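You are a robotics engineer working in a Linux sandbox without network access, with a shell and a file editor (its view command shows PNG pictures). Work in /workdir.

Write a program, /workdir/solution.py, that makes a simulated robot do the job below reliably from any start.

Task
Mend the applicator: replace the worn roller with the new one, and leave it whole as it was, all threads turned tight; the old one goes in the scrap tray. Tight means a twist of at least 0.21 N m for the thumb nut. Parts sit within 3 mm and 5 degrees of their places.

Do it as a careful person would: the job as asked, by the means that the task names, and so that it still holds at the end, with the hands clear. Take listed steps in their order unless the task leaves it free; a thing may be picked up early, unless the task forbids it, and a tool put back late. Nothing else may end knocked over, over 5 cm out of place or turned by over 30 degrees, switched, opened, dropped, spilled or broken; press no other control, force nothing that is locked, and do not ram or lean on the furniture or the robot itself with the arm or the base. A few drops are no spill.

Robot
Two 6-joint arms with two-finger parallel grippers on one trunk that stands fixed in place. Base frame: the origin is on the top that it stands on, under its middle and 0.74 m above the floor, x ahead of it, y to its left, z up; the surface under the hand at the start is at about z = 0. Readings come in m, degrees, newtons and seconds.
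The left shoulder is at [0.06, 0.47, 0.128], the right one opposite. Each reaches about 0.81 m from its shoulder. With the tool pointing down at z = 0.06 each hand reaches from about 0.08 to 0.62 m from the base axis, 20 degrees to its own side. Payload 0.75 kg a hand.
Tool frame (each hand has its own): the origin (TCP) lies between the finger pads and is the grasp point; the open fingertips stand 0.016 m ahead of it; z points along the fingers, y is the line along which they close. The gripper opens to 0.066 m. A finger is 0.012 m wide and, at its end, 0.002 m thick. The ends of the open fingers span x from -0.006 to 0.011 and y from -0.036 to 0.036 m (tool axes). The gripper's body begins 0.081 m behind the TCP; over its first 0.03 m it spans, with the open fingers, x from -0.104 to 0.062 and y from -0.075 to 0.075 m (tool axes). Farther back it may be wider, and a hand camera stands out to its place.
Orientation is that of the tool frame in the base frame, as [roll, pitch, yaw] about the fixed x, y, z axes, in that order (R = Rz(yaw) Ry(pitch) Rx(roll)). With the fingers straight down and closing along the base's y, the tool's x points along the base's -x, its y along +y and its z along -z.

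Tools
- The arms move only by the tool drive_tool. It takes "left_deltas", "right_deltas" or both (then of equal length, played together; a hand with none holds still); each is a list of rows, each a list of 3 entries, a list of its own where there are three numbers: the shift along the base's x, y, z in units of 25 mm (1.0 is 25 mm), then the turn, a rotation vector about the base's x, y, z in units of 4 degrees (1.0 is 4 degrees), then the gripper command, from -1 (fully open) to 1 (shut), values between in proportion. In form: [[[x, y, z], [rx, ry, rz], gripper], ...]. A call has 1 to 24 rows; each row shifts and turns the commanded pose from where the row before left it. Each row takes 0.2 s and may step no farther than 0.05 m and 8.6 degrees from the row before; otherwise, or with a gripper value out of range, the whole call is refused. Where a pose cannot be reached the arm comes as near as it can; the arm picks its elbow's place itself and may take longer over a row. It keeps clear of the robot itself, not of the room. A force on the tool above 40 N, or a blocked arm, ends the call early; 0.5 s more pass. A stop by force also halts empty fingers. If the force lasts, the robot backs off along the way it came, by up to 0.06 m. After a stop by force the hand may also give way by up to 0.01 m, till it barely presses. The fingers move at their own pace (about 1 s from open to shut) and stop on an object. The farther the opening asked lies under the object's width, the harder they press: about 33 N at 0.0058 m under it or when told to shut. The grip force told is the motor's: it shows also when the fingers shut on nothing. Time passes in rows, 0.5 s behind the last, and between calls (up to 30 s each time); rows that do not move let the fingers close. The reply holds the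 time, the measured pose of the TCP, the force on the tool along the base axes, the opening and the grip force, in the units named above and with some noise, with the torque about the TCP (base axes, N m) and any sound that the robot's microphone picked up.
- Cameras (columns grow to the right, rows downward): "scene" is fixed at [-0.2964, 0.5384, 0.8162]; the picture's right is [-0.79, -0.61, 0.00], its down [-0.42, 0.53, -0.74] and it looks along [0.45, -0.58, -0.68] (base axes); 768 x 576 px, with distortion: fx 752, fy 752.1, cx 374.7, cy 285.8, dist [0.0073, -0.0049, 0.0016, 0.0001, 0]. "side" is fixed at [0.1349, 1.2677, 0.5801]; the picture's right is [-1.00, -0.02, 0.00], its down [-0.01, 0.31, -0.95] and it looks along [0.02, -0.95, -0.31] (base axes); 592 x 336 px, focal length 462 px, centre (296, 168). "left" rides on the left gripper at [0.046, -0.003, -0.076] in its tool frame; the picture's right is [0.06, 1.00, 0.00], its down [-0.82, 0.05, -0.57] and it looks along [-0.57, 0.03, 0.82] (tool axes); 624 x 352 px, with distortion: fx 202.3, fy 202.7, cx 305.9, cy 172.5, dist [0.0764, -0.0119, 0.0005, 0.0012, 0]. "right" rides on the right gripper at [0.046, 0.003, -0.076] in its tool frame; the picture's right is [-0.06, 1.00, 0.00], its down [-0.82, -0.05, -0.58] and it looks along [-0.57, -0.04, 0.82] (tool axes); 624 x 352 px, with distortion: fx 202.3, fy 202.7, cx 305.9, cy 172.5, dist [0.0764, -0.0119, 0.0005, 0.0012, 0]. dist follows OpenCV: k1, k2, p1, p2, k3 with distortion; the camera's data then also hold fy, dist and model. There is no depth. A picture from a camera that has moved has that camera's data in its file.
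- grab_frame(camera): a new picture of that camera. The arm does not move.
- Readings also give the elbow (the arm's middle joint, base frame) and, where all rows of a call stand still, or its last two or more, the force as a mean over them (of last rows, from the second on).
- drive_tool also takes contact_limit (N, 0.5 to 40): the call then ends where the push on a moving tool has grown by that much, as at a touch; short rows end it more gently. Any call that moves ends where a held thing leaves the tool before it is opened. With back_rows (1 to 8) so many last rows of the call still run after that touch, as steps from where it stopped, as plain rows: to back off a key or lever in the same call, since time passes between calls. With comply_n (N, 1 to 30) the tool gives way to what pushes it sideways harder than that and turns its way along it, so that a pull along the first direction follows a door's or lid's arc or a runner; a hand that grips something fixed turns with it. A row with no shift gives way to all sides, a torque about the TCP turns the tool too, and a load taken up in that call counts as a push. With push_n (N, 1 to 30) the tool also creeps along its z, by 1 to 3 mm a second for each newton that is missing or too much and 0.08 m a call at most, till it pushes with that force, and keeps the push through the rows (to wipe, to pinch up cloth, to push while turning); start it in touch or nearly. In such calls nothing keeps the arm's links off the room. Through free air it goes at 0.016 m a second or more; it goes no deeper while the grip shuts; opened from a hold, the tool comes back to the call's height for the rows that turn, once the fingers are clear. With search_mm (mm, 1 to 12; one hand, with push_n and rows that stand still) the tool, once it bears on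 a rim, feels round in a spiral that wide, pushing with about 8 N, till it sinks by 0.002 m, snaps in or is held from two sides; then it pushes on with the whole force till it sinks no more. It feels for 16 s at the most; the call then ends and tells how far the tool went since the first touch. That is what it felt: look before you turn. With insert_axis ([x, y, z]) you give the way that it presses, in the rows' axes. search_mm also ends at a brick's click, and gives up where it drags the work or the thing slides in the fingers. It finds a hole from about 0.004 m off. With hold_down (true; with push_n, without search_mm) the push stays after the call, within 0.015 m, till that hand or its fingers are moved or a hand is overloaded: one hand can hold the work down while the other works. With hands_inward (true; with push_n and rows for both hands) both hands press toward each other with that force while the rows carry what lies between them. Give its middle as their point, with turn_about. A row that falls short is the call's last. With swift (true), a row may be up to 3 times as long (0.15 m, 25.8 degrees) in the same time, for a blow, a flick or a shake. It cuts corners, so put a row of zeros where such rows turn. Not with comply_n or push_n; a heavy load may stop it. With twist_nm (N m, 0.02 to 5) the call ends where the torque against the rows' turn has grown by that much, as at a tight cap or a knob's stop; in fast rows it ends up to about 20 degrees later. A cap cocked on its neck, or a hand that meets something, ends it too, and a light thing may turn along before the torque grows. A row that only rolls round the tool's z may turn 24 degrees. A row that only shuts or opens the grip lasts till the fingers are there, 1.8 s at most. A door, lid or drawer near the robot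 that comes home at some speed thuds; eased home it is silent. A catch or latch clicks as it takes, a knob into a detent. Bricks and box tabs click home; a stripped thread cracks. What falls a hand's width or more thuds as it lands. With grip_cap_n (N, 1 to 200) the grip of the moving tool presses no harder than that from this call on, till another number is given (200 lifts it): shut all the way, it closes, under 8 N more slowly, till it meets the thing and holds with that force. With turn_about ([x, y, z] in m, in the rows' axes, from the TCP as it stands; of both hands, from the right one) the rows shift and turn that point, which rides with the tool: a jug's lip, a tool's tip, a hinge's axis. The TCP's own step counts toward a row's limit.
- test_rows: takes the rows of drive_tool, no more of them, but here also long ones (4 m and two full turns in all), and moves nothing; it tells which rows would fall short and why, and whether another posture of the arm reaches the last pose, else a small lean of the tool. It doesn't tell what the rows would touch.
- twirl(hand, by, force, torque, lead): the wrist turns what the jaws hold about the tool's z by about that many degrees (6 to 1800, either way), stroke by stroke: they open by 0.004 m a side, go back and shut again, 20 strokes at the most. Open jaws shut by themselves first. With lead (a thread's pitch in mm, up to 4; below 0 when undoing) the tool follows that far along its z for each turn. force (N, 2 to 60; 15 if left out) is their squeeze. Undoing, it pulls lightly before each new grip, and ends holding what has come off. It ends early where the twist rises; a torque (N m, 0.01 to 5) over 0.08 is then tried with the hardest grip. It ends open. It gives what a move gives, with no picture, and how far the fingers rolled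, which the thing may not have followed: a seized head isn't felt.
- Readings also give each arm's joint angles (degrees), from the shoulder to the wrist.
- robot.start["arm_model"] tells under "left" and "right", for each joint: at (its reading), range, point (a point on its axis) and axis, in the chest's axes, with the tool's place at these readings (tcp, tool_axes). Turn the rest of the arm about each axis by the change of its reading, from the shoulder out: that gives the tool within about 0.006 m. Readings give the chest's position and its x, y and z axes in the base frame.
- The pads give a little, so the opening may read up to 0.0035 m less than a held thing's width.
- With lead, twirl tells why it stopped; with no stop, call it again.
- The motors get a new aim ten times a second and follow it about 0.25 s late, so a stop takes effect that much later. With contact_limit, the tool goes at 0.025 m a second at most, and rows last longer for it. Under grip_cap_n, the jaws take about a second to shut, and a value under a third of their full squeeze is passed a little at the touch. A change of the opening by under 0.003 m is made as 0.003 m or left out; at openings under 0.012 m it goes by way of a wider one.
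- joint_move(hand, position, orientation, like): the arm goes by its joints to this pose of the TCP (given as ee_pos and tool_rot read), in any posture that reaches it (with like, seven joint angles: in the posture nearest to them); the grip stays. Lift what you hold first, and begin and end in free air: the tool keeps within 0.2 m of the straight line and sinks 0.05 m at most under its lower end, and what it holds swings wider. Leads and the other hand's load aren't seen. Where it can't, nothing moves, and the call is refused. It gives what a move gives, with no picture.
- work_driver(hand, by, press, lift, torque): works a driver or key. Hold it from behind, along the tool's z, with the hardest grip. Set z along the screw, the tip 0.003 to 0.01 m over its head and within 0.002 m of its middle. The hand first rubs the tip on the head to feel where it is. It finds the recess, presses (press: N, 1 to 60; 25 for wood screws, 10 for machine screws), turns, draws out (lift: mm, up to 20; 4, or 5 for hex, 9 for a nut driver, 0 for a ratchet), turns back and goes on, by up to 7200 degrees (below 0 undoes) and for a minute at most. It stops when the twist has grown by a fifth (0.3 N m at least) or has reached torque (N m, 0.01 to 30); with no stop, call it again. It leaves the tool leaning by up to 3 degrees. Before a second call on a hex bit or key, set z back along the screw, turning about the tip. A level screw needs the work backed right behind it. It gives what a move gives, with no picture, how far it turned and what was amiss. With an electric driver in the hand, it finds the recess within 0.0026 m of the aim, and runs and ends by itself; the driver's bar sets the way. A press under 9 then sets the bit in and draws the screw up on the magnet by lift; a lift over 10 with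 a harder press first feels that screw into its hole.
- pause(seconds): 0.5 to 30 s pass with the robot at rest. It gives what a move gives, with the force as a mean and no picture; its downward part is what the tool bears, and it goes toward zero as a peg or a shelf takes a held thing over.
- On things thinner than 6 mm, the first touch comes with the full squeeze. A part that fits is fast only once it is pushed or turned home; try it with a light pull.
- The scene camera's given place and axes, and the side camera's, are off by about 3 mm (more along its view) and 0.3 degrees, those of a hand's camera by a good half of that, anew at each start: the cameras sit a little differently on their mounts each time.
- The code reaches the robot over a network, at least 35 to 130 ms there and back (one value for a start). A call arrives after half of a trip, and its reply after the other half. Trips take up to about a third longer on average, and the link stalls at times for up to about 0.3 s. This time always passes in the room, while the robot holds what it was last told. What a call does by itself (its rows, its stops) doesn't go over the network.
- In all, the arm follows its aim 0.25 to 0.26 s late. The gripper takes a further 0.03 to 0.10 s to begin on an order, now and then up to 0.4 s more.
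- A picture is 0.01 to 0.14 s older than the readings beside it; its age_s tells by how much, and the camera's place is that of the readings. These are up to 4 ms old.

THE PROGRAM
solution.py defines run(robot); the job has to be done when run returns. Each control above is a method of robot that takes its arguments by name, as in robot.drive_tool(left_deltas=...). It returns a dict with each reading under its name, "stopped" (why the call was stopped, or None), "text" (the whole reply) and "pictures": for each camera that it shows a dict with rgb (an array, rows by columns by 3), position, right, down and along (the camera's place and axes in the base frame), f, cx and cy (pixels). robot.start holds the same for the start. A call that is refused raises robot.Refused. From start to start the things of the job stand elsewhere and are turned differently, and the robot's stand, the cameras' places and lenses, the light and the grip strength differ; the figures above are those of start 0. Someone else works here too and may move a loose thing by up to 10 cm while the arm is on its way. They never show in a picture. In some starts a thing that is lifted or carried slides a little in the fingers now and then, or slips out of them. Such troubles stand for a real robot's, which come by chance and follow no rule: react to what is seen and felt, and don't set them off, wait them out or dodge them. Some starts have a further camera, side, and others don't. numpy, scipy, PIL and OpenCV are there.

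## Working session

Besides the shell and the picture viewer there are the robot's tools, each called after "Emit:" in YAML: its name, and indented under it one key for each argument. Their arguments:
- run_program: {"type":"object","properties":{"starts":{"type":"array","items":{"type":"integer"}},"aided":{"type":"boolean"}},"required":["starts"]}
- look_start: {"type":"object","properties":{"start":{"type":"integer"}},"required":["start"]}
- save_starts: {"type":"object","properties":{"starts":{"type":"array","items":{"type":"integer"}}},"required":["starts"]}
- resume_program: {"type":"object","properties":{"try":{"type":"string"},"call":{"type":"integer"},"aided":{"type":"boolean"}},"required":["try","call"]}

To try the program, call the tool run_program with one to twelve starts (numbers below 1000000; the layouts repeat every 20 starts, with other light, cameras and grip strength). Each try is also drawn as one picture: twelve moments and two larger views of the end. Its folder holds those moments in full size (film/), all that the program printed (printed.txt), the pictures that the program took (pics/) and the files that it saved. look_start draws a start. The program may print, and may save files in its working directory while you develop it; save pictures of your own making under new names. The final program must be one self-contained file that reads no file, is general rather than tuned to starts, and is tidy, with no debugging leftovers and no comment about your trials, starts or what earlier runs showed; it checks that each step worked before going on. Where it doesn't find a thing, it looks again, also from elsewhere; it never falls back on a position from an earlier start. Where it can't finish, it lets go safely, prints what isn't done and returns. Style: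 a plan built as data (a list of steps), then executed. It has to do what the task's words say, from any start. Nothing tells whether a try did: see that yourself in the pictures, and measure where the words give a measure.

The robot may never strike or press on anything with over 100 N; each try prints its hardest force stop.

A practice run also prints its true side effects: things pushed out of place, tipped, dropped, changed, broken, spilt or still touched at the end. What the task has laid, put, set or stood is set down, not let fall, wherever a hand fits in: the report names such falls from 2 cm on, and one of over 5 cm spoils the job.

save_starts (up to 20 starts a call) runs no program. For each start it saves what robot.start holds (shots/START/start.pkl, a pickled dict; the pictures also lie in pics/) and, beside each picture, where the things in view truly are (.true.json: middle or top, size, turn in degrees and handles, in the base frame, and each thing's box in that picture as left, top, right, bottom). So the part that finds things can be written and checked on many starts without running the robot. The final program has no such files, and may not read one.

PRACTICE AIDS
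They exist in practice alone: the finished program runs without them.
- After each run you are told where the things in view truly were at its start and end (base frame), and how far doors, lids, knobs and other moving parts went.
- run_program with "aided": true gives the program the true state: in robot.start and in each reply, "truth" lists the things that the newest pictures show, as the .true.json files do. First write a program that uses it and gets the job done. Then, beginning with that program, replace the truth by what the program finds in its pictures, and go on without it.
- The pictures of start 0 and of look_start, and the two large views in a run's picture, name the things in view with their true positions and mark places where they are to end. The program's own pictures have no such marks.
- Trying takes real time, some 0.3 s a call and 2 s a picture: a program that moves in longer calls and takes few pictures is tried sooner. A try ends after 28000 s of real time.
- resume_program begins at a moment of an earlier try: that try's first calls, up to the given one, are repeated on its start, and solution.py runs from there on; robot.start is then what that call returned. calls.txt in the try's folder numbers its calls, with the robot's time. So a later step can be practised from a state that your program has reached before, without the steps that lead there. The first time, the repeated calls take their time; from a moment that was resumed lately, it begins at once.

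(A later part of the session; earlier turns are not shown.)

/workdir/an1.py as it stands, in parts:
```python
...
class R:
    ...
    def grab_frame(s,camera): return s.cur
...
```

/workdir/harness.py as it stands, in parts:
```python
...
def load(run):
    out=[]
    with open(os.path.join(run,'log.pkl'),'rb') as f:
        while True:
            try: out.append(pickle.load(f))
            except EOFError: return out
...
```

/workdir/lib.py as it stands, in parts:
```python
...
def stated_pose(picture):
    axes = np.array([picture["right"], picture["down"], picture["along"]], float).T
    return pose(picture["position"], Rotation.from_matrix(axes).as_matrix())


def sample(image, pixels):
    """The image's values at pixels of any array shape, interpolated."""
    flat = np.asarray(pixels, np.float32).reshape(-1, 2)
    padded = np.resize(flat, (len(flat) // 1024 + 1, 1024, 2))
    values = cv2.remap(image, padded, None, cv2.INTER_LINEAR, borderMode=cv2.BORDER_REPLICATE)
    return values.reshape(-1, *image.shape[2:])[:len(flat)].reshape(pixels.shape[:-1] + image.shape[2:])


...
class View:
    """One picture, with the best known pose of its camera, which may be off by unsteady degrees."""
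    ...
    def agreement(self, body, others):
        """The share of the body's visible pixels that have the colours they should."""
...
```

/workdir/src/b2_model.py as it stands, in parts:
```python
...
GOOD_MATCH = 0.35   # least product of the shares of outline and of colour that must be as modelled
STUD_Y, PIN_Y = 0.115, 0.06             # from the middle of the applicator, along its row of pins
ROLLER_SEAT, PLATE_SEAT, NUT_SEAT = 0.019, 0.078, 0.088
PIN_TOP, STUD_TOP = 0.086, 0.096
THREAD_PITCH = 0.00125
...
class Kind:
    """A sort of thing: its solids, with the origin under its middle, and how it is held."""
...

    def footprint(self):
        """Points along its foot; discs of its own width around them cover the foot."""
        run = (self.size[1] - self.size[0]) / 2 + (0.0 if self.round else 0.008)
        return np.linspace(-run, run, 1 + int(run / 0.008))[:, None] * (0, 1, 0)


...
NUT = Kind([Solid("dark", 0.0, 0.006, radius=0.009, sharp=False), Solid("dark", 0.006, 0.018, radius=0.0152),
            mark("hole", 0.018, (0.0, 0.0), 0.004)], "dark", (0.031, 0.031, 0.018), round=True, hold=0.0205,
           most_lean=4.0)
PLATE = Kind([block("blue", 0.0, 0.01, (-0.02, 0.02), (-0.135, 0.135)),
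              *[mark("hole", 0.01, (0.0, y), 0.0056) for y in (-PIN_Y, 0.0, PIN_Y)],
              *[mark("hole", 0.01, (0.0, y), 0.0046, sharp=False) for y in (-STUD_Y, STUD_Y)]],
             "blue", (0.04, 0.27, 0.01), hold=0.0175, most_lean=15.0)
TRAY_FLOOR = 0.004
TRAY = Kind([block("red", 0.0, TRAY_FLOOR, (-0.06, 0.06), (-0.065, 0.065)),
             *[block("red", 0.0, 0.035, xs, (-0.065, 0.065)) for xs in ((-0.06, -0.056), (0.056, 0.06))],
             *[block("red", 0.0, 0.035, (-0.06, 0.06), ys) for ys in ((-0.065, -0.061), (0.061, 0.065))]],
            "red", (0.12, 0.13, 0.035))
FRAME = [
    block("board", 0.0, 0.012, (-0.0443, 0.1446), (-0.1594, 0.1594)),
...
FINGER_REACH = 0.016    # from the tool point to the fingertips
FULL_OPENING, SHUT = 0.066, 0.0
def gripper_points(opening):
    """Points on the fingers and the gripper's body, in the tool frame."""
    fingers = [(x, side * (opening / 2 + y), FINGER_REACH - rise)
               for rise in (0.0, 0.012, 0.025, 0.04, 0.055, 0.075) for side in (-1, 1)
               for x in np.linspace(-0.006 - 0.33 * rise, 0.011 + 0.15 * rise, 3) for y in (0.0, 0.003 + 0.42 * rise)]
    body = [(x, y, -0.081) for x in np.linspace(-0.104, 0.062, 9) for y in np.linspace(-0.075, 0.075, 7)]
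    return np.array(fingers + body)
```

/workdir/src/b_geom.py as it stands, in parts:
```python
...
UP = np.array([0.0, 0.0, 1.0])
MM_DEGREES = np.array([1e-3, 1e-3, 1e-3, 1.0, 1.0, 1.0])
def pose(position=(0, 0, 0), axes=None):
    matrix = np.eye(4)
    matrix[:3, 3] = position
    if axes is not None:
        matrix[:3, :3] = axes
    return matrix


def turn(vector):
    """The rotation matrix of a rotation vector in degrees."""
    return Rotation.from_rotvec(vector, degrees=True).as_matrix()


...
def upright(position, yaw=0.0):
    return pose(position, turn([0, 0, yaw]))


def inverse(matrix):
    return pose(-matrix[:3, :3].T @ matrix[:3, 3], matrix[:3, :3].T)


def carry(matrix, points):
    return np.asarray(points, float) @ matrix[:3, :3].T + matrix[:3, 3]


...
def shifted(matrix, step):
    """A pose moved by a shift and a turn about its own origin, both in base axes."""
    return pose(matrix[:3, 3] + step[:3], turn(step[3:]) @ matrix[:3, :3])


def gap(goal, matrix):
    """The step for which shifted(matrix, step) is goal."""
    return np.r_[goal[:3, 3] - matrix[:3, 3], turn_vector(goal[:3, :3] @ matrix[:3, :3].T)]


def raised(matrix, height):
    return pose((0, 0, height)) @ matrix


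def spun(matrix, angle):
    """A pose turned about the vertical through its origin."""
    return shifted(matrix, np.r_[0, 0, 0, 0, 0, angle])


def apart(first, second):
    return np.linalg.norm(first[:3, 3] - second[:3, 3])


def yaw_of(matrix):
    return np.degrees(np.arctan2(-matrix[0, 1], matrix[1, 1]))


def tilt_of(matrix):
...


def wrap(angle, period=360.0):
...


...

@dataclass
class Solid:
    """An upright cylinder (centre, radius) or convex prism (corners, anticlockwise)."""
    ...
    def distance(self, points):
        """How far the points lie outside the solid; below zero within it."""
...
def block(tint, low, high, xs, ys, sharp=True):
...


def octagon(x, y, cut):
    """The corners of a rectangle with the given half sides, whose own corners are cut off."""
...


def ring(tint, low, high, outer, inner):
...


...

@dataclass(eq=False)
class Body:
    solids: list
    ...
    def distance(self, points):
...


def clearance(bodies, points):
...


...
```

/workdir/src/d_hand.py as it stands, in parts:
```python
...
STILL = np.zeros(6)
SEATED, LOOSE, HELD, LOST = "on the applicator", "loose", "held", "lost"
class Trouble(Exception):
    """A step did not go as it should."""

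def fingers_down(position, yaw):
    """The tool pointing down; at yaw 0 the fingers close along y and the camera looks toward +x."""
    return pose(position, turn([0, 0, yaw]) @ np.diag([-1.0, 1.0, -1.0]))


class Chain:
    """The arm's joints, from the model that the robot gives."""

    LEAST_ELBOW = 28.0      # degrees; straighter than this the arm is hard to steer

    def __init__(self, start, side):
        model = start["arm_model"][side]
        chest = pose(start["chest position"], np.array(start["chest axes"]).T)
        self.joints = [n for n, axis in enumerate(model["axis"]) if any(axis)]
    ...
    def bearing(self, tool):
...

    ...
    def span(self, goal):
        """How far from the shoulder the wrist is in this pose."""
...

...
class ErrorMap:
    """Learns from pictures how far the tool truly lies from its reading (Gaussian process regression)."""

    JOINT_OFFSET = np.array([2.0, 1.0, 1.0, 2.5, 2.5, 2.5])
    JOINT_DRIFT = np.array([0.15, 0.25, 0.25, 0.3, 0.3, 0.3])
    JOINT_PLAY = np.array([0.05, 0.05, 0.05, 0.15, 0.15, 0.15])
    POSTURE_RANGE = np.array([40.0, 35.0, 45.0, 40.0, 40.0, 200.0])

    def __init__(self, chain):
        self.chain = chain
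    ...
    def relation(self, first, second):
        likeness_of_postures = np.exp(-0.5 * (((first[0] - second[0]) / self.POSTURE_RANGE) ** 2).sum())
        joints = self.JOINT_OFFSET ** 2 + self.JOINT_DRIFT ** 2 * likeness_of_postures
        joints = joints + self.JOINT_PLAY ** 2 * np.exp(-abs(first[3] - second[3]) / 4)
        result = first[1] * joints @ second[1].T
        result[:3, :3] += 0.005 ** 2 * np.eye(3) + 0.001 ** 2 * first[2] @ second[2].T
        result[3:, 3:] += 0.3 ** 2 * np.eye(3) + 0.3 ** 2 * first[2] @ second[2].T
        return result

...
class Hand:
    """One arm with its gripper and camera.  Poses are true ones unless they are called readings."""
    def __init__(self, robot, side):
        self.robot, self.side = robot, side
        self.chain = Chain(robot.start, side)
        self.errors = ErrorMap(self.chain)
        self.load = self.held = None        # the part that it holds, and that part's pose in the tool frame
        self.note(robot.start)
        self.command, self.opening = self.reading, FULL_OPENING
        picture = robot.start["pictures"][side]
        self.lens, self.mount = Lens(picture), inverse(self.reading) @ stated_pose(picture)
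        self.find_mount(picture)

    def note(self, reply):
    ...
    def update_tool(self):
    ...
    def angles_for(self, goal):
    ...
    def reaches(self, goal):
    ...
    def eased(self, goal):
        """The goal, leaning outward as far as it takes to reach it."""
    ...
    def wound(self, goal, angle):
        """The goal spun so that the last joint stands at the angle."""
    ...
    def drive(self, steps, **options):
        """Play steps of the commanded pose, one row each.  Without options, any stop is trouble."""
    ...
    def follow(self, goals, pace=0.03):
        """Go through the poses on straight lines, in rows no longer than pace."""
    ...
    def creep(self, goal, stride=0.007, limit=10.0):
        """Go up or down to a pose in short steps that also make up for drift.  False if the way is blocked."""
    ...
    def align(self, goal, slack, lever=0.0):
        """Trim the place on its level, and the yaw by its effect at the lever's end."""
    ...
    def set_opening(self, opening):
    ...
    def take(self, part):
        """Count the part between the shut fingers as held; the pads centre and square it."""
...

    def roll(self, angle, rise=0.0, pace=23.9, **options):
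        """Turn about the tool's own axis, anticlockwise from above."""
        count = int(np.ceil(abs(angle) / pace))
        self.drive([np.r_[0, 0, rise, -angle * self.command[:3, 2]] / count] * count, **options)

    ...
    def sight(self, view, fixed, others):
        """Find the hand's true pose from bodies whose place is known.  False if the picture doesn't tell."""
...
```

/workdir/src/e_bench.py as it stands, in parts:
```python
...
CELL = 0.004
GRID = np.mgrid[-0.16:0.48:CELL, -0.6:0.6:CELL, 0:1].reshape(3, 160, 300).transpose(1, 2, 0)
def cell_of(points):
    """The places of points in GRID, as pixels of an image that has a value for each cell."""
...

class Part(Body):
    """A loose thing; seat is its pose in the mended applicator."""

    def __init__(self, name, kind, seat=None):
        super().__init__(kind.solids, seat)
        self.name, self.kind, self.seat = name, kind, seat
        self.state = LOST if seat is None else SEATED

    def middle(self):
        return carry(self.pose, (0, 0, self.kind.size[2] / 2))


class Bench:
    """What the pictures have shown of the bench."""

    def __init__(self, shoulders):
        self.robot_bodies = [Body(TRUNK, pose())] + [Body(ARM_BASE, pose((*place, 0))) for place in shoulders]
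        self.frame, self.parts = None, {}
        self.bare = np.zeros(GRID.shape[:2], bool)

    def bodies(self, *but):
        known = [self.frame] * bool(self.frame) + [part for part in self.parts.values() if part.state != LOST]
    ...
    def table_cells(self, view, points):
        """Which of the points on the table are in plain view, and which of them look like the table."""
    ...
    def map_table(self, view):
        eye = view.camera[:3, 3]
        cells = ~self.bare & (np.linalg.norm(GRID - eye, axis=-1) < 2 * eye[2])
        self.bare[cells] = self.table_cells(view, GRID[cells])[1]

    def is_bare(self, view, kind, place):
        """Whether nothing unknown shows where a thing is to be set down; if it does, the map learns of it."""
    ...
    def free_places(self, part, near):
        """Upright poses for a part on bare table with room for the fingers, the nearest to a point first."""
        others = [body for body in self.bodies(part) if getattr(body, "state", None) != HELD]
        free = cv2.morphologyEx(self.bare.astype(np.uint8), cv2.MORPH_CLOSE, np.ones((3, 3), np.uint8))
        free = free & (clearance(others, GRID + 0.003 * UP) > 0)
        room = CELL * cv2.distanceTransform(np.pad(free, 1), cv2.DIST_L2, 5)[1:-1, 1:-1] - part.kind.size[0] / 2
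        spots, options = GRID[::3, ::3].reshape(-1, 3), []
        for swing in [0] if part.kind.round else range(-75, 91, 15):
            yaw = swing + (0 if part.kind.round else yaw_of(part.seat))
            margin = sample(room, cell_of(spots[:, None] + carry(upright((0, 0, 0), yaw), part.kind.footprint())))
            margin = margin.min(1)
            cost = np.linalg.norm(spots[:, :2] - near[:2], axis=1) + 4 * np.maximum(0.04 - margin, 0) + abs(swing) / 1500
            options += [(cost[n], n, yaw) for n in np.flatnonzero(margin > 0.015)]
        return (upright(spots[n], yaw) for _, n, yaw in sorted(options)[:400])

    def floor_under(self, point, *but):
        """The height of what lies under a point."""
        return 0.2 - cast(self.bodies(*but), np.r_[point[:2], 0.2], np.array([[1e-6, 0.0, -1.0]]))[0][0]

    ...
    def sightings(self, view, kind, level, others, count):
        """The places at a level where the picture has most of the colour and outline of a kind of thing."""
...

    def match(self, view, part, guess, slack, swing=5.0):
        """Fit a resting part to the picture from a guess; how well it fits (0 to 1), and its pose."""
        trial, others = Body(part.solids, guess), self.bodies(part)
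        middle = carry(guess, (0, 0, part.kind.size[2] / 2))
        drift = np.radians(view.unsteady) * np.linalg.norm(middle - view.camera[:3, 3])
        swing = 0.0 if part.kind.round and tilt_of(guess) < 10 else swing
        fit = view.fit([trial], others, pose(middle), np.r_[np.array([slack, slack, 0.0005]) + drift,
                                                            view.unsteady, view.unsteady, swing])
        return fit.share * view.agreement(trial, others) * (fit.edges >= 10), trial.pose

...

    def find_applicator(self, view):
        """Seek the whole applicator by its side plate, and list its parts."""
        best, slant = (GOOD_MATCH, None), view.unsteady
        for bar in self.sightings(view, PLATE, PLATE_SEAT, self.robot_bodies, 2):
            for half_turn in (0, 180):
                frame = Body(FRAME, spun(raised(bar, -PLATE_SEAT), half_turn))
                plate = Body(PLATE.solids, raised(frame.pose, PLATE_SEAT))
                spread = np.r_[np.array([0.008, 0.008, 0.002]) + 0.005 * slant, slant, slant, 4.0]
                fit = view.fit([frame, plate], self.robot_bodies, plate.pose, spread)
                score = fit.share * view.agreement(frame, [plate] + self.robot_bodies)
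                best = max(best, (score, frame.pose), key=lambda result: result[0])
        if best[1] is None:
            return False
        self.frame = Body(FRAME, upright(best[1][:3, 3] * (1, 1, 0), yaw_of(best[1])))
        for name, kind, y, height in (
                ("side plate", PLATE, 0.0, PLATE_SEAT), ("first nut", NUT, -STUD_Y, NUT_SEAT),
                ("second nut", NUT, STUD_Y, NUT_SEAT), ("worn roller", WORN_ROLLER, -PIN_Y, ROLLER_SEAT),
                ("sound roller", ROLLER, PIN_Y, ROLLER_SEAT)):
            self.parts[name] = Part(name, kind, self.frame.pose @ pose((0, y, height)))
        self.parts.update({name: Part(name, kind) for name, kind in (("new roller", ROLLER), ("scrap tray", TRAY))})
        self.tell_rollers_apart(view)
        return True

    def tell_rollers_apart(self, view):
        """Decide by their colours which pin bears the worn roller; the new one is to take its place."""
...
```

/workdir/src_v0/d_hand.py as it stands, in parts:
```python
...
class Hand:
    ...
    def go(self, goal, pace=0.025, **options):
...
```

View /workdir/view/m.png

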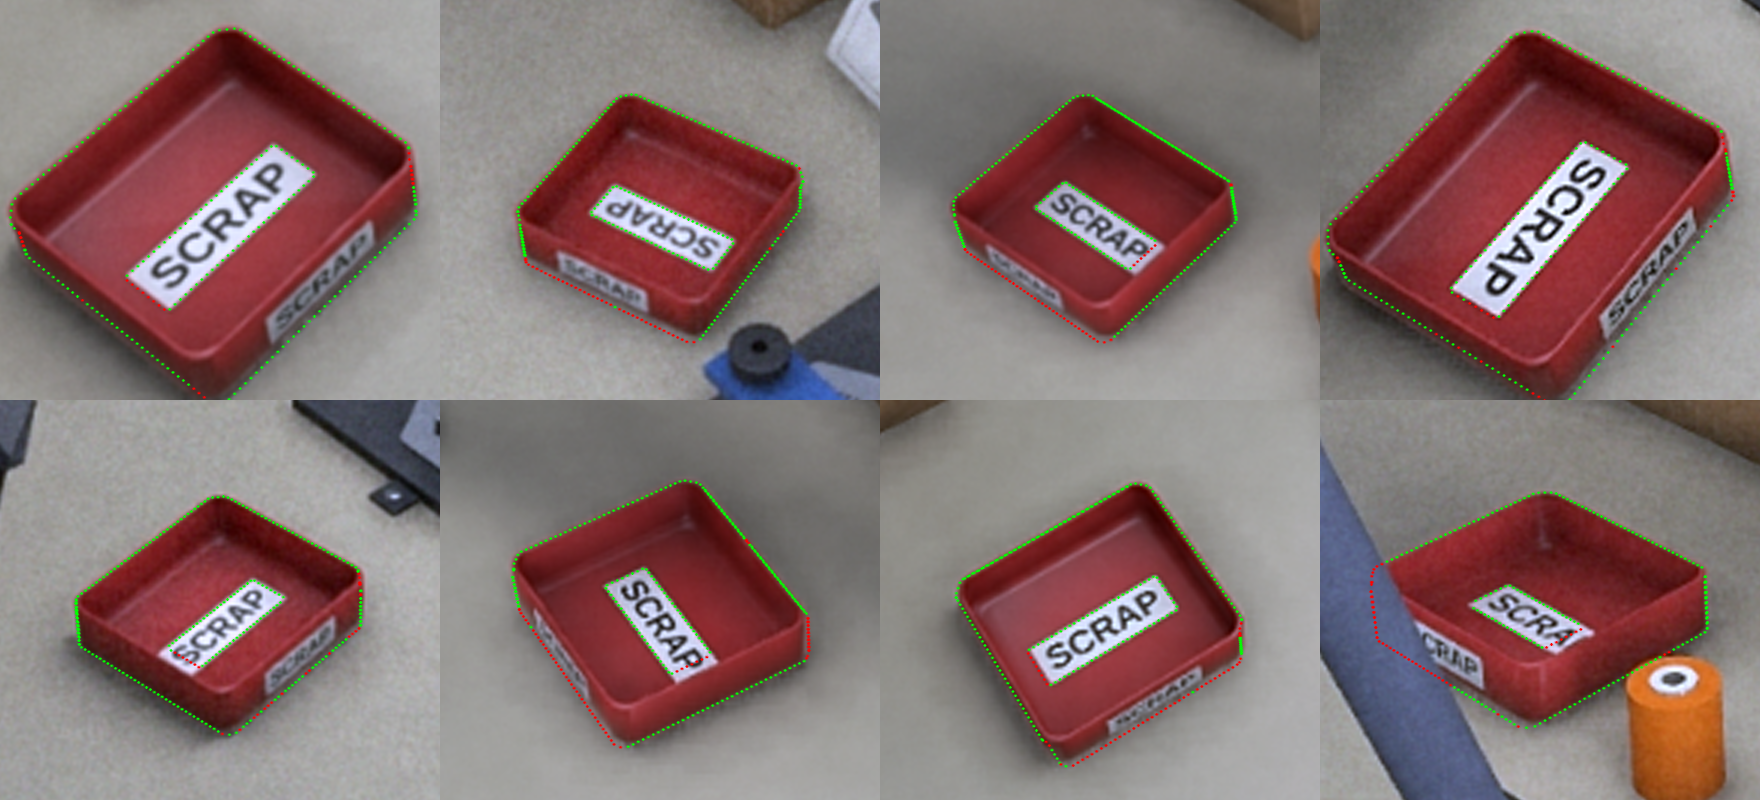

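```bash
cd /workdir && python3 - <<'E'
p='src/b2_model.py'; s=open(p).read()
old=s[s.index('TRAY = Kind('):s.index('FRAME = [')]
new='''TRAY = Kind([Solid("red", 0.001, TRAY_FLOOR, corners=octagon(0.056, 0.061, 0.006), sharp=False),
             block("white", TRAY_FLOOR, TRAY_FLOOR + 2e-4, (-0.013, 0.013), (-0.0445, 0.0445)),
             *ring("red", 0.001, 0.035, octagon(0.0585, 0.0637, 0.007), octagon(0.055, 0.06, 0.006))],
            "red", (0.12, 0.13, 0.035))
'''
s=s.replace(old,new)
s=s.replace('''    def footprint(self):''','''    def holds(self, most_lean):
        """Its possible poses in the tool frame, the plainest first."""
        ways = [(90, lean) for lean in (0, 20, -20, 45, -45) if abs(lean) <= most_lean]
        return [inverse(fingers_down((0, 0, self.hold), yaw) @ pose(axes=turn([0, lean, 0])) @ pose((0, 0, -abs(lean) * 1e-4)))
                for yaw, lean in (ways if self.round else [(90, 0), (-90, 0)])]

    def footprint(self):''')
open(p,'w').write(s)

p='src/d_hand.py'; s=open(p).read()
fd=s[s.index('def fingers_down'):s.index('class Chain')]
s=s.replace(fd,'')
s=s.replace("0.005 ** 2 * np.eye(3)","0.007 ** 2 * np.eye(3)")
s=s.replace('''        self.note(robot.start)
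''','''        self.home = fingers_down((*(self.chain.shoulder * (1, 0.77) + (0.19, 0)), 0.25), 0)
        self.note(robot.start)
''')
s=s.replace('''    def roll(self, angle''','''    def let_go(self, state):
        part, self.load = self.load, None
        part.state = state
        self.set_opening(part.kind.opening)

    def grips(self, part):
        return -0.007 < self.width - part.kind.size[0] < 0.004

    def holds_squarely(self):
        """Whether its load lies in the fingers as it must to be fitted."""
        kind = self.load.kind
        off_axis = abs(carry(self.held, (0, 0, kind.size[2] / 2))[0])
        return 180 - tilt_of(self.held) <= kind.most_lean and (kind is not NUT or off_axis < 0.002)

    def roll(self, angle''')
s+='''
    def see_load(self, view, others):
        """Find how the load lies in the fingers now."""
        for doubt in (1.0, 3.0):
            trial = Body(self.load.solids, self.load.pose)
            spread = MM_DEGREES * (3 * doubt, 0.4, 3 * doubt, 0.5, 5 * doubt, 0.0 if self.load.kind.round else 1.0)
            fit = view.fit([trial], others, self.tool, spread)
            if fit.share * view.agreement(trial, others) > GOOD_MATCH:
                self.held = inverse(self.tool) @ trial.pose
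                self.update_tool()
                return True
        return False
'''
open(p,'w').write(s)
p='src/b_geom.py'; s=open(p).read()
s=s.replace('def inverse(matrix)',fd+'def inverse(matrix)')
open(p,'w').write(s)

p='src/e_bench.py'; s=open(p).read()
s=s.replace('''        self.bare = np.zeros(GRID.shape[:2], bool)
''','''        self.bare = np.zeros(GRID.shape[:2], bool)
        self.elbow_room = np.zeros(GRID.shape[:2], np.float32)     # distance to where unknown things may stand
''')
s=s.replace('''        self.bare[cells] = self.table_cells(view, GRID[cells])[1]
''','''        self.bare[cells] = self.table_cells(view, GRID[cells])[1]
        self.bare |= self.covered(0.0, *[part for part in self.parts.values() if part.state != LOOSE], only_parts=True)
'''.replace('''        self.bare |= self.covered(0.0, *[part for part in self.parts.values() if part.state != LOOSE], only_parts=True)
''','''        strange = ~self.bare & (clearance(self.bodies(), GRID + 0.003 * UP) > 0.012)
        self.elbow_room = room_in(1 - cv2.morphologyEx(strange.astype(np.uint8), cv2.MORPH_OPEN, np.ones((7, 7))))
'''))
s=s.replace('''class Part(Body):''','''def room_in(free):
    """For each cell of GRID the distance to the nearest one that isn't free."""
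    return CELL * cv2.distanceTransform(np.pad(free.astype(np.uint8), 1), cv2.DIST_L2, 5)[1:-1, 1:-1]


class Part(Body):''')
old=s[s.index('        others = [body for body in self.bodies(part) if getattr'):s.index('    def floor_under')]
new='''        free = cv2.morphologyEx(self.bare.astype(np.uint8), cv2.MORPH_CLOSE, np.ones((3, 3)))
        room = room_in(free & (clearance(self.bodies(part), GRID + 0.003 * UP) > 0)) - part.kind.size[0] / 2
        spots, options = GRID[::3, ::3].reshape(-1, 3), []
        detour = np.linalg.norm(spots[:, :2] - near[:2], axis=1)
        detour += 2 * np.maximum(0.12 - self.elbow_room[::3, ::3].ravel(), 0)
        for swing in [0] if part.kind.round else range(-75, 91, 15):
            yaw = swing + yaw_of(part.seat)
            feet = spots[:, None] + carry(upright((0, 0, 0), yaw), part.kind.footprint())
            margin = sample(room, cell_of(feet)).min(1)
            cost = detour + 6 * np.maximum(0.04 - margin, 0) + abs(swing) / 1500
            options += [(cost[n], n, yaw) for n in np.flatnonzero(margin > 0.015)]
        return (upright(spots[n], yaw) for _, n, yaw in sorted(options)[:400])

'''
s=s.replace(old,new)
old=s[s.index('    def match(self'):s.index('    def find_applicator')]
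new='''    def match(self, view, part, guess, slack, lift=0.0005, swing=5.0):
        """Fit a resting part to the picture from a guess; how well it fits (0 to 1), and its pose."""
        trial, others = Body(part.solids, guess), self.bodies(part)
        middle = carry(guess, (0, 0, part.kind.size[2] / 2))
        drift = np.radians(view.unsteady) * np.linalg.norm(middle - view.camera[:3, 3])
        swing = 0.0 if part.kind.round and tilt_of(guess) < 10 else swing
        spread = slack + drift, slack + drift, lift + drift, view.unsteady, view.unsteady, swing
        fit = view.fit([trial], others, pose(middle), spread)
        return fit.share * view.agreement(trial, others) * (fit.edges >= 10), trial.pose

    def confirm(self, view, part):
        """Whether a part shows about where it is believed to be; if so, its pose is corrected."""
        slack = (0.001, 0.003, 0.5) if part.state == SEATED else (0.006,)
        score, place = self.match(view, part, part.pose, *slack)
        if score > GOOD_MATCH:
            part.pose = place
        return score > GOOD_MATCH

    def stances(self, part, place):
        """The ways in which a part may rest at a place."""
        place = raised(place, self.floor_under(place[:3, 3], part))
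        if part.kind is TRAY:
            return [place, spun(place, 90)]
        if part.kind is PLATE:
            return [spun(place, 180 * (abs(wrap(yaw_of(place) - yaw_of(part.pose))) > 90))]
        radius, length = part.kind.size[0] / 2, part.kind.size[2]
        lying = pose((-length / 2, 0, radius), turn([0, 90, 0]))
        return [place] + [spun(place, yaw) @ lying for yaw in range(0, 180, 30)]

    def hunt(self, view, part):
        """Seek a part anywhere in the picture."""
        for place in self.sightings(view, part.kind, 0.0, self.bodies(part), 3):
            score, found = max((self.match(view, part, guess, 0.01, swing=12.0) for guess in self.stances(part, place)),
                               key=lambda result: result[0])
            if score > GOOD_MATCH:
                part.pose, part.state = found, LOOSE
                return True
        return False

'''
s=s.replace(old,new)
s=s.replace('''
    def middle(self):
        return carry(self.pose, (0, 0, self.kind.size[2] / 2))
''','')
open(p,'w').write(s)
E
cat > src/f_moves.py <<'E'

# ---------------------------------------------------------------- looking, fetching and setting down

SAFE_LEVEL = 0.13       # fingertips and loads travel above this height
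TRUNK_BERTH = 0.18      # how far from the trunk the tool goes round it
LOOKOUTS = [(0.14, 0.22, 90), (0.14, 0.42, 90), (0.17, 0.3, 0), (0.17, 0.3, 180), (0.06, 0.22, 170), (0.2, 0.2, -60)]
# ahead of the shoulder, inward from it, and the yaw of the right hand there


class Mover:
    """Both hands at the bench: they find parts and take them from place to place."""

    def __init__(self, robot):
        self.robot = robot
        self.hands = [Hand(robot, side) for side in ("right", "left")]
        self.bench = Bench([hand.chain.shoulder for hand in self.hands])

    def holder(self, part):
        return next((hand for hand in self.hands if hand.load is part), None)

    # -- travelling

    def route(self, hand, start, end):
        """Poses from start to end that keep the last joint in its range, and the tool off the trunk."""
        joints = hand.angles_for(hand.eased(end)) - hand.angles_for(hand.eased(start))
        spin = joints[0] - joints[5]
        spin += wrap(yaw_of(end) - yaw_of(start) - spin)
        rest = gap(end, spun(start, spin))
        shares = np.linspace(0, 1, 2 + int(max(apart(start, end) / 0.06, abs(spin) / 33)))
        way = [shifted(spun(start, share * spin), share * rest) for share in shares]
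        points = gripper_points(hand.opening)
        if hand.load:
            points = np.vstack([points, carry(hand.held, 1.1 * hand.load.kind.footprint())])
        room = [self.bench.robot_bodies[0].distance(carry(tool, points)).min() for tool in way]
        if min(room) < min(0.02, room[0], room[-1]) - 0.002:
            outward = [np.maximum(TRUNK_BERTH / np.hypot(*tool[:2, 3]) - 1, 0) * tool[:3, 3] * (1, 1, 0) for tool in way]
            way = [start] + [pose(shift) @ tool for shift, tool in zip(outward, way)] + [end]
        return [hand.eased(tool) for tool in way]

    def travel(self, hand, goal):
        """Go to a pose over the top of everything, with the other hand out of the way."""
        if goal is not hand.home:
            for other in self.hands:
                if other is not hand:
                    self.go_home(other)
        step, way = gap(goal, hand.tool), []
        if np.hypot(*step[:2]) > 0.02 or np.linalg.norm(step[3:]) > 15:
            level = SAFE_LEVEL + (hand.load.kind.hold if hand.load else FINGER_REACH)
            way = self.route(hand, *(raised(tool, max(0.0, level - tool[2, 3])) for tool in (hand.tool, goal)))
        hand.follow(way + [hand.eased(goal)])

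    def go_home(self, hand):
        if apart(hand.tool, hand.home) > 0.03:
            self.travel(hand, hand.home)

    # -- looking

    def look(self, hand):
        """Take a picture, and learn from it where the hand truly is and how its load lies."""
        view = hand.view()
        if self.bench.frame:
            landmarks = self.bench.landmarks()
            hand.sight(view, landmarks, self.bench.bodies(*landmarks))
        if hand.load and not hand.see_load(view, self.bench.bodies(hand.load)):
            raise Trouble(f"the {hand.load.name} doesn't show in the fingers")
        self.bench.map_table(view)
        return view

    def overview(self):
        for hand in self.hands:
            self.go_home(hand)
        picture = self.robot.grab_frame(camera="scene")["pictures"]["scene"]
        view = View(picture, stated_pose(picture))
        self.bench.map_table(view)
        return view

    def tour(self):
        """Pictures of the bench: from the scene camera, then from the hands at one lookout after another."""
        yield self.overview()
        for hand in self.hands:
            inward = -np.sign(hand.chain.shoulder[1])
            for ahead, aside, yaw in LOOKOUTS:
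                self.travel(hand, fingers_down((*(hand.chain.shoulder + (ahead, aside * inward)), 0.21), yaw * inward))
                yield self.look(hand)

    def locate(self, part):
        if part.state == LOST and not any(self.bench.hunt(view, part) for view in self.tour()):
            raise Trouble(f"the {part.name} is nowhere to be seen")

    def verify(self, view, part):
        """Check that a part is still where it was, and correct its pose."""
        if not self.bench.confirm(view, part):
            if part.state == LOOSE:
                part.state = LOST
                self.bench.hunt(view, part)
            raise Trouble(f"the {part.name} is not where it was")

    # -- choosing grips and places

    def tool_for(self, hand, part, place, held):
        """The roomiest pose of the tool that has the part at a place, or None if there is none."""
        spins = range(0, 360, 15) if part.kind.round else [0]
        tools = [place @ upright((0, 0, 0), spin) @ inverse(held) for spin in spins]
        tools = [tool for tool in tools if hand.chain.span(tool) < hand.chain.length]
        if not tools:
            return None
        outline = gripper_points(part.kind.opening)
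        points = np.array([carry(tool, outline) for tool in tools])
        room = np.where(points[..., 2].min(1) > 0.0005, clearance(self.bench.bodies(part), points).min(1), 0.0)
        over_unknown = (sample(self.bench.elbow_room, cell_of(points)) < CELL).mean(1)
        wrist = np.abs([wrap(yaw_of(tool) - hand.chain.bearing(tool)) for tool in tools])
        for n in np.argsort(0.05 * over_unknown + 5e-5 * wrist - np.minimum(room, 0.02)):
            if room[n] > 0.002 and hand.reaches(tools[n]) and hand.reaches(raised(tools[n], 0.05)):
                return tools[n]
        return None

    def direct_grip(self, part, origin, place):
        """The hand and hold that take a part from its origin to the place, or None."""
        for held in part.kind.holds(part.kind.most_lean):
            for hand in self.hands:
                if all(self.tool_for(hand, part, spot, held) is not None for spot in (place, origin)):
                    return hand, held
        return None

    def stopover(self, hand, part, held, place):
        """A free place where the hand can set a part down and from where it can be taken on, or None."""
        near = hand.home[:3, 3] if part.kind is NUT else (part.pose[:3, 3] + place[:3, 3]) / 2
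        for spot in self.bench.free_places(part, near):
            if self.tool_for(hand, part, spot, held) is not None and self.direct_grip(part, spot, place):
                return spot
        return None

    def choose_grip(self, part, place):
        grip = self.direct_grip(part, part.pose, place)
        if grip:
            return grip
        for held in part.kind.holds(45):
            for hand in self.hands:
                if (self.tool_for(hand, part, part.pose, held) is not None
                        and self.stopover(hand, part, held, place) is not None):
                    return hand, held
        raise Trouble(f"no hand can get at the {part.name}")

    # -- picking up and setting down

    def pick_up(self, part, place):
        """Take a part, if possible so that it can go straight to the place."""
        self.locate(part)
        hand, held = self.choose_grip(part, place)
        grasp = inverse(part.pose) @ self.tool_for(hand, part, part.pose, held)
        hover = part.kind.size[2] - part.kind.hold + FINGER_REACH + 0.025
        hand.opening = part.kind.opening
        self.travel(hand, raised(part.pose @ grasp, hover))
        self.verify(self.look(hand), part)
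        hand.follow([raised(part.pose @ grasp, hover - 0.012)])
        if not hand.creep(part.pose @ grasp, stride=0.012):
            raise Trouble(f"the fingers met something on their way to the {part.name}")
        self.verify(self.look(hand), part)
        hand.align(part.pose @ grasp, 0.001, lever=0.03)
        hand.set_opening(SHUT)
        if not hand.grips(part):
            raise Trouble(f"the fingers missed the {part.name}")
        lift = entry_height(part) + 0.008 if part.state == SEATED else 0.008
        hand.take(part)
        if not hand.creep(raised(hand.tool, lift), stride=0.01, limit=25.0):
            raise Trouble(f"the {part.name} is stuck")
        return hand

    def hover_over(self, hand, place, height):
        """Carry the load to a height over a place and look; the view, and the load's pose when it is there."""
        tool = self.tool_for(hand, hand.load, place, hand.held)
        if tool is None:
            raise Trouble(f"there is no room to put the {hand.load.name} down")
        place = tool @ hand.held
        self.travel(hand, raised(tool, height))
        view = self.look(hand)
        if np.linalg.norm(hand.miss(raised(place @ inverse(hand.held), height)) / MM_DEGREES / (3, 3, 9, 1.5, 1.5, 2)) > 1:
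            hand.follow([raised(place @ inverse(hand.held), height)])
        return view, place

    def set_down(self, hand, place):
        """Lower the load till it rests at the place below it, and let go."""
        part = hand.load
        hand.creep(raised(place @ inverse(hand.held), -0.002), stride=0.01)
        if part.pose[2, 3] - place[2, 3] > 0.005:
            raise Trouble(f"the {part.name} came to rest too high")
        self.release(hand, LOOSE, pose((*part.pose[:2, 3], place[2, 3]), place[:3, :3]))

    def release(self, hand, state, place):
        part = hand.load
        hand.let_go(state)
        part.pose = place
        hand.follow([hand.eased(raised(hand.tool, part.kind.size[2] - part.kind.hold + FINGER_REACH + 0.025))], pace=0.02)
        self.verify(self.look(hand), part)

    def park(self, hand, place):
        """Set the load down on the table, within reach of a hand that can take it on to the place."""
        part = hand.load
        for _ in range(4):
            spot = self.stopover(hand, part, hand.held, place)
            if spot is None:
                self.look(hand)
                continue
            view, spot = self.hover_over(hand, spot, 0.075)
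            if self.bench.is_bare(view, part.kind, spot):
                hand.follow([raised(spot @ inverse(hand.held), 0.02)], pace=0.02)
                return self.set_down(hand, spot)
        raise Trouble(f"there is no free place for the {part.name}")

    def bring(self, part, place):
        """Get a part into a hand that can fit it at the place, by way of the table if need be."""
        for _ in range(4):
            hand = self.holder(part) or self.pick_up(part, place)
            if hand.holds_squarely() and self.tool_for(hand, part, place, hand.held) is not None:
                return hand
            self.park(hand, place)
        raise Trouble(f"the {part.name} can't be brought to its place")

    def recover(self):
        """After trouble: find out what the hands still hold, and lift them clear."""
        for hand in self.hands:
            if hand.tool[2, 3] > 0.2 and not hand.load:
                continue
            hand.drive([STILL] * 3)
            if hand.load and not hand.grips(hand.load):
                hand.let_go(LOST)
            if not hand.load:
                hand.set_opening(max(hand.opening, min(hand.width + 0.016, FULL_OPENING)))
            if not hand.creep(raised(hand.tool, 0.03), stride=0.012, limit=25.0) and hand.load:
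                hand.let_go(SEATED)
E
cat > src/g_job.py <<'E'

# ---------------------------------------------------------------- the job

WRIST_END = 165.0       # the last joint turns from here to the opposite angle in one stroke
STROKE_OPENING = 0.045
SEATED_TWIST, TIGHT_TWIST = 0.12, 0.42      # N m; the latter leaves a margin for the wrist's friction
AIM_OFFSETS = [(0, 0), (0, 0), (1, 0), (-1, 0), (0, 1), (0, -1)]    # mm, for one attempt after another
TRIES = 6


class Job(Mover):
    """The steps of the repair.  Each can be begun again after trouble."""

    def survey(self):
        for hand in self.hands:
            hand.swing(hand.home)
        for view in self.tour():
            if self.bench.frame or self.bench.find_applicator(view):
                for part in self.bench.parts.values():
                    if part.state == LOST:
                        self.bench.hunt(view, part)
                self.bench.map_table(view)
                return
        raise Trouble("the applicator is nowhere to be seen")

    def lay_aside(self, part):
        self.park(self.holder(part) or self.pick_up(part, part.seat), part.seat)

    def inspect_rollers(self, worn):
        hand = self.fitter(worn)
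        self.travel(hand, fingers_down(worn.seat[:3, 3] + 0.13 * UP, yaw_of(worn.seat) + 90))
        view = self.look(hand)
        self.bench.tell_rollers_apart(view)
        self.verify(view, worn)

    def scrap(self, part, tray):
        self.locate(tray)
        if part.state == LOOSE and lies_in(part, tray):
            return
        hand = self.bring(part, raised(tray.pose, TRAY_FLOOR))
        view, place = self.hover_over(hand, raised(tray.pose, TRAY_FLOOR), 0.075)
        self.verify(view, tray)
        place[:2, 3] = tray.pose[:2, 3]
        hand.follow([raised(place @ inverse(hand.held), height) for height in (0.05, 0.02)], pace=0.02)
        self.set_down(hand, place)
        if not lies_in(part, tray):
            raise Trouble(f"the {part.name} is not in the tray")

    # -- fitting parts onto pins and studs

    def fitter(self, part):
        return min(self.hands, key=lambda hand: np.linalg.norm(hand.chain.shoulder - part.seat[:2, 3]))

    def line_up(self, hand, place, offset):
        """Bring the load just over its pin or stud, by eye; the tool's pose with the load at the place."""
        part = hand.load
        place = pose(np.r_[offset, 0] * 1e-3) @ place
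        height, lever = entry_height(part) + 0.003, 0.0 if part.kind.round else STUD_Y
        hand.creep(raised(place @ inverse(hand.held), height))
        for _ in range(4):
            self.look(hand)
            goal = raised(place @ inverse(hand.held), height)
            miss = hand.miss(goal)
            if max(np.hypot(*miss[:2]), abs(np.radians(miss[5])) * lever) < 0.0007:
                break
            hand.align(goal, 0.0005, lever)
        return place @ inverse(hand.held)

    def slide_on(self, part):
        """Slide a roller or the plate down its pins to its seat."""
        if part.state != SEATED:
            hand = self.bring(part, part.seat)
            place = self.hover_over(hand, part.seat, entry_height(part) + 0.02)[1]
            for offset in AIM_OFFSETS:
                hand.creep(raised(self.line_up(hand, place, offset), -0.002), stride=0.005 if part.kind is PLATE else 0.008)
                if part.pose[2, 3] - place[2, 3] < 0.0025:
                    self.release(hand, SEATED, place)
                    break
            else:
                raise Trouble(f"the {part.name} does not go on")
        if apart(part.pose, part.seat) > 0.0025:
            part.state = LOOSE
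            raise Trouble(f"the {part.name} is not on its seat")

    # -- the thumb nuts

    def over_nut(self, hand, nut, wrist):
        """The tool's pose on a nut that is on its stud, with the last joint at an angle."""
        return hand.wound(fingers_down((*nut.seat[:2, 3], nut.pose[2, 3] + NUT.hold), yaw_of(hand.tool)), wrist)

    def reach_nut(self, hand, nut, wrist):
        hand.opening = NUT.opening
        self.travel(hand, raised(self.over_nut(hand, nut, wrist), 0.035))
        self.look(hand)
        hand.follow([raised(self.over_nut(hand, nut, wrist), 0.022)])
        if not self.bench.confirm(self.look(hand), nut):
            nut.state = LOST
            raise Trouble(f"the {nut.name} is not on its stud")
        if not hand.creep(self.over_nut(hand, nut, wrist)):
            raise Trouble(f"the fingers met something on their way to the {nut.name}")
        self.look(hand)

    def grip_nut(self, hand, nut, wrist):
        """Wind the open hand back to an angle of the last joint, and shut it on the nut."""
        if abs(hand.angles[5] - wrist) > 10:
            hand.set_opening(STROKE_OPENING)
            hand.roll(hand.angles[5] - wrist, rise=hand.miss(self.over_nut(hand, nut, hand.angles[5]))[2])
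        hand.align(self.over_nut(hand, nut, hand.angles[5]), 0.0015)
        hand.set_opening(SHUT)
        if not hand.grips(nut):
            raise Trouble(f"the fingers missed the {nut.name}")

    def turn_nut(self, hand, nut, angle, **options):
        """Turn the gripped nut, anticlockwise from above, and follow its thread."""
        before, lead = hand.angles[5], THREAD_PITCH / 360
        height = hand.miss(self.over_nut(hand, nut, before))[2]
        hand.roll(angle, rise=lead * angle + np.clip(height, -0.0015, 0.0015), **options)
        lift = np.clip(nut.pose[2, 3] + lead * (before - hand.angles[5]), NUT_SEAT, STUD_TOP) - nut.pose[2, 3]
        nut.pose = raised(nut.pose, lift)

    def comes_off(self, hand):
        """Pull lightly at the gripped nut; if its thread holds, give way again."""
        height, force, pulled = hand.tool[2, 3], hand.force[2], 0.0
        for step in (0.006, 0.004, 0.004, 0.004):
            hand.drive([np.r_[0, 0, step, 0, 0, 0], STILL])
            pulled += step
            if hand.tool[2, 3] - height > 0.005:
                return True
            if force - hand.force[2] > 18:
                break
        hand.drive([np.r_[0, 0, -pulled, 0, 0, 0]])
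        return False

    def unscrew(self, nut):
        if nut.state != SEATED:
            return
        hand = self.fitter(nut)
        self.reach_nut(hand, nut, WRIST_END)
        for _ in range(14):
            self.grip_nut(hand, nut, WRIST_END)
            self.turn_nut(hand, nut, 2 * WRIST_END)
            held = inverse(hand.tool) @ pose(np.r_[hand.tool[:2, 3], nut.pose[2, 3]], nut.pose[:3, :3])
            if STUD_TOP - nut.pose[2, 3] < 0.003 and self.comes_off(hand):
                nut.pose = hand.tool @ held
                hand.take(nut)
                return
        raise Trouble(f"the {nut.name} does not come off")

    def start_nut(self, nut):
        """Set a nut on its stud and turn it till its thread holds."""
        if nut.state == SEATED:
            return
        hand = self.bring(nut, nut.seat)
        tool = hand.wound(self.tool_for(hand, nut, nut.seat, hand.held), -WRIST_END)
        place = tool @ hand.held
        self.travel(hand, raised(tool, entry_height(nut) + 0.02))
        self.look(hand)
        for offset in AIM_OFFSETS:
            if not hand.holds_squarely():
                break
            hand.creep(raised(self.line_up(hand, place, offset), entry_height(nut)))
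            hand.drive([STILL] * 6, push_n=4)
            hand.roll(-2 * WRIST_END, push_n=4)
            if hand.grips(nut) and not self.comes_off(hand):
                hand.load, nut.state = None, SEATED
                nut.pose = raised(nut.seat, entry_height(nut) - THREAD_PITCH)
                return
            hand.roll(hand.angles[5] + WRIST_END, rise=0.004)
        raise Trouble(f"the thread of the {nut.name} does not take")

    def nip_up(self, hand, nut):
        """Turn a nut that meets resistance in small steps; True once it is tight."""
        start, twists = hand.tool, [0.0]
        while hand.angles[5] < WRIST_END and apart(hand.tool, start) < 0.002 and len(twists) < 26:
            hand.roll(-3.0)
            twists.append(hand.twist)
            if min(twists[-2:]) > TIGHT_TWIST - 0.04 and twists[-1] > TIGHT_TWIST:
                return True
        return False

    def tighten(self, nut):
        hand = self.fitter(nut)
        if apart(hand.tool, self.over_nut(hand, nut, 0.0)) > 0.008:
            self.reach_nut(hand, nut, -WRIST_END)
        for _ in range(14):
            self.grip_nut(hand, nut, -WRIST_END)
            near_seat = nut.pose[2, 3] - NUT_SEAT < 0.003
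            self.turn_nut(hand, nut, -2 * WRIST_END, pace=15.0 if near_seat else 23.9, twist_nm=SEATED_TWIST)
            if hand.stopped and self.nip_up(hand, nut):
                break
        else:
            raise Trouble(f"the {nut.name} does not get tight")
        hand.roll(4.0)
        hand.set_opening(NUT.opening)
        hand.follow([raised(hand.tool, 0.03)], pace=0.015)
        self.verify(self.look(hand), nut)
        if apart(nut.pose, nut.seat) > 0.002:
            raise Trouble(f"the {nut.name} is stiff before it reaches the plate")

    def finish(self, worn, tray):
        view = self.overview()
        if not self.bench.confirm(view, tray):
            tray.state = LOST
            self.locate(tray)

    # -- running the plan

    def attempt(self, step):
        for tried in range(TRIES):
            try:
                if tried:
                    self.recover()
                step.action(self, *[self.bench.parts[name] for name in step.parts])
                return True
            except (Trouble, self.robot.Refused) as trouble:
                print(f"Trouble in the step to {step.what}: {trouble}")
        return False

    def withdraw(self):
        """Put down what the hands hold, and take them out of the way."""
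        for hand in self.hands:
            try:
                self.recover()
                if hand.load:
                    self.park(hand, hand.load.seat)
                self.go_home(hand)
            except (Trouble, self.robot.Refused) as trouble:
                print(f"Trouble in withdrawing the {hand.side} hand: {trouble}")


def lies_in(part, tray):
    middle = carry(inverse(tray.pose) @ part.pose, (0, 0, part.kind.size[2] / 2))
    return bool((np.abs(middle) < (0.045, 0.05, 0.04)).all())


@dataclass
class Step:
    what: str
    action: callable
    parts: tuple = ()


PLAN = [
    Step("find the applicator", Job.survey),
    Step("unscrew the first thumb nut", Job.unscrew, ("first nut",)),
    Step("lay the first thumb nut aside", Job.lay_aside, ("first nut",)),
    Step("unscrew the second thumb nut", Job.unscrew, ("second nut",)),
    Step("lay the second thumb nut aside", Job.lay_aside, ("second nut",)),
    Step("lift the side plate off and lay it aside", Job.lay_aside, ("side plate",)),
    Step("make sure which roller is the worn one", Job.inspect_rollers, ("worn roller",)),
    Step("put the worn roller in the scrap tray", Job.scrap, ("worn roller", "scrap tray")),
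    Step("slide the new roller onto the free pin", Job.slide_on, ("new roller",)),
    Step("put the side plate back", Job.slide_on, ("side plate",)),
    Step("start the first thumb nut on its stud", Job.start_nut, ("first nut",)),
    Step("tighten the first thumb nut", Job.tighten, ("first nut",)),
    Step("start the second thumb nut on its stud", Job.start_nut, ("second nut",)),
    Step("tighten the second thumb nut", Job.tighten, ("second nut",)),
    Step("take the hands clear and check the result", Job.finish, ("worn roller", "scrap tray")),
]


def run(robot):
    job = Job(robot)
    for number, step in enumerate(PLAN):
        if not job.attempt(step):
            job.withdraw()
            print("Not done: " + "; ".join(left.what for left in PLAN[number:]) + ".")
            return
    print("The applicator is mended, and the worn roller is in the scrap tray.")
E
python3 - <<'E'
p='/workdir/src/e_bench.py'; s=open(p).read()
s=s.replace('''class Bench:''','''def entry_height(part):
    """How high over its seat a part meets the top of its pin or stud."""
    return (STUD_TOP if part.kind in (NUT, PLATE) else PIN_TOP) - part.seat[2, 3]


class Bench:''')
open(p,'w').write(s)
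p='/workdir/src/b2_model.py'; s=open(p).read()
s=s.replace("@dataclass\nclass Kind","@dataclass(eq=False)\nclass Kind")
open(p,'w').write(s)
E
echo a_head b_geom b2_model c_view d_hand e_bench f_moves g_job > src/order.txt; python3 build.py; python3 t3.py
```

```text
0 True frame err [ 3.2 -6.1] yaw -0.13 worn y -0.216 | new roller True [ 4.8 -5.2] s 0.75 yaw 0/179.0 | scrap tray True [ 3.4 -4.3] s 0.54 yaw -0/-90.0 4.5
1 True frame err [-3.9 -6.4] yaw 0.07 worn y -0.216 | new roller True [-5.3 -7.1] s 0.77 yaw -0/70.0 | scrap tray True [-6.3 -6.8] s 0.74 yaw 19/109.0 4.7
2 True frame err [ 3.1 -4.6] yaw 0.30 worn y -0.215 | new roller True [ 0.4 -6.3] s 0.77 yaw 0/32.0 | scrap tray True [ 0.3 -7.5] s 0.73 yaw 1/-90.0 5.5
3 True frame err [-4.6 -5.5] yaw 0.02 worn y -0.215 | new roller True [-6.3 -2.7] s 0.77 yaw 0/-106.0 | scrap tray True [-5.7 -4.8] s 0.63 yaw 10/100.0 4.4
4 True frame err [16.5 -0.2] yaw 0.30 worn y -0.210 | new roller True [15.1  0.4] s 0.79 yaw -0/-77.0 | scrap tray True [15.5  1.5] s 0.64 yaw 11/-80.0 4.9
5 True frame err [ 5.3 -2.9] yaw -0.07 worn y -0.213 | new roller True [ 4.8 -3. ] s 0.79 yaw 0/-67.0 | scrap tray True [ 5.  -4.9] s 0.70 yaw 0/-90.0 4.6
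6 True frame err [-2.7  0.7] yaw 0.17 worn y -0.209 | new roller True [-4.3  2.1] s 0.68 yaw 0/70.0 | scrap tray True [-6.   2.8] s 0.78 yaw 0/-90.0 4.9
7 True frame err [-3.1 -3.9] yaw -0.19 worn y -0.214 | new roller True [-4.  -4.5] s 0.75 yaw -0/-175.0 | scrap tray True [-3.6 -5.9] s 0.60 yaw 180/-90.0 5.2
8 True frame err [-0.5  2.3] yaw 0.26 worn y -0.208 | new roller True [-3.2  5.3] s 0.74 yaw -0/87.0 | scrap tray True [-4.4  3.6] s 0.49 yaw 0/-90.0 5.3
9 True frame err [-1.6  2.7] yaw -0.44 worn y -0.207 | new roller True [-8.   8.4] s 0.67 yaw -0/141.0 | scrap tray True [-4.7  5.9] s 0.60 yaw 101/12.0 5.3
10 True frame err [ 1.4 -6.1] yaw -0.11 worn y -0.216 | new roller True [ -0.  -10.5] s 0.64 yaw 0/-102.0 | scrap tray True [ -0.6 -13.4] s 0.72 yaw -0/-90.0 5.5
11 True frame err [ 7.3 -0.6] yaw 0.15 worn y -0.211 | new roller True [4.7 2.2] s 0.72 yaw -0/-158.0 | scrap tray True [ 5.4 -1. ] s 0.56 yaw 0/-90.0 5.2
12 True frame err [-7.   3.4] yaw 0.14 worn y -0.207 | new roller True [-13.8   6.2] s 0.72 yaw 0/-118.0 | scrap tray True [-10.2   4.5] s 0.63 yaw -0/-90.0 5.1
13 True frame err [-0.4 -4.1] yaw 0.24 worn y -0.214 | new roller True [-2.4 -2.5] s 0.84 yaw 0/-18.0 | scrap tray True [-3.3 -2. ] s 0.74 yaw -4/-94.0 5.3
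14 True frame err [-1.6  1.9] yaw 0.27 worn y -0.208 | new roller True [1. 4.] s 0.90 yaw 0/-30.0 | scrap tray True 5.3
15 True frame err [4.2 0.1] yaw 0.32 worn y -0.210 | new roller True [3.4 1.2] s 0.83 yaw 0/-110.0 | scrap tray True [3.7 0.7] s 0.72 yaw 0/-90.0 5.1
16 True frame err [-1.7 -2.7] yaw -0.00 worn y -0.213 | new roller True [-4.1  1.2] s 0.68 yaw 0/127.0 | scrap tray True [-3.9 -2.1] s 0.66 yaw -2/88.0 5.2
17 True frame err [1.3 3.3] yaw 0.01 worn y -0.207 | new roller True [-5.6 10.2] s 0.65 yaw -0/25.0 | scrap tray True [-3.6  7.2] s 0.60 yaw -0/-90.0 5.2
18 True frame err [-3.6 -0.9] yaw 0.07 worn y -0.211 | new roller True [-2.1  0.9] s 0.86 yaw 0/115.0 | scrap tray True 5.1
19 True frame err [0.9 2.4] yaw 0.23 worn y -0.208 | new roller True [0.1 3.6] s 0.72 yaw -0/145.0 | scrap tray True [0.2 4.8] s 0.84 yaw 0/-90.0 5.2
```

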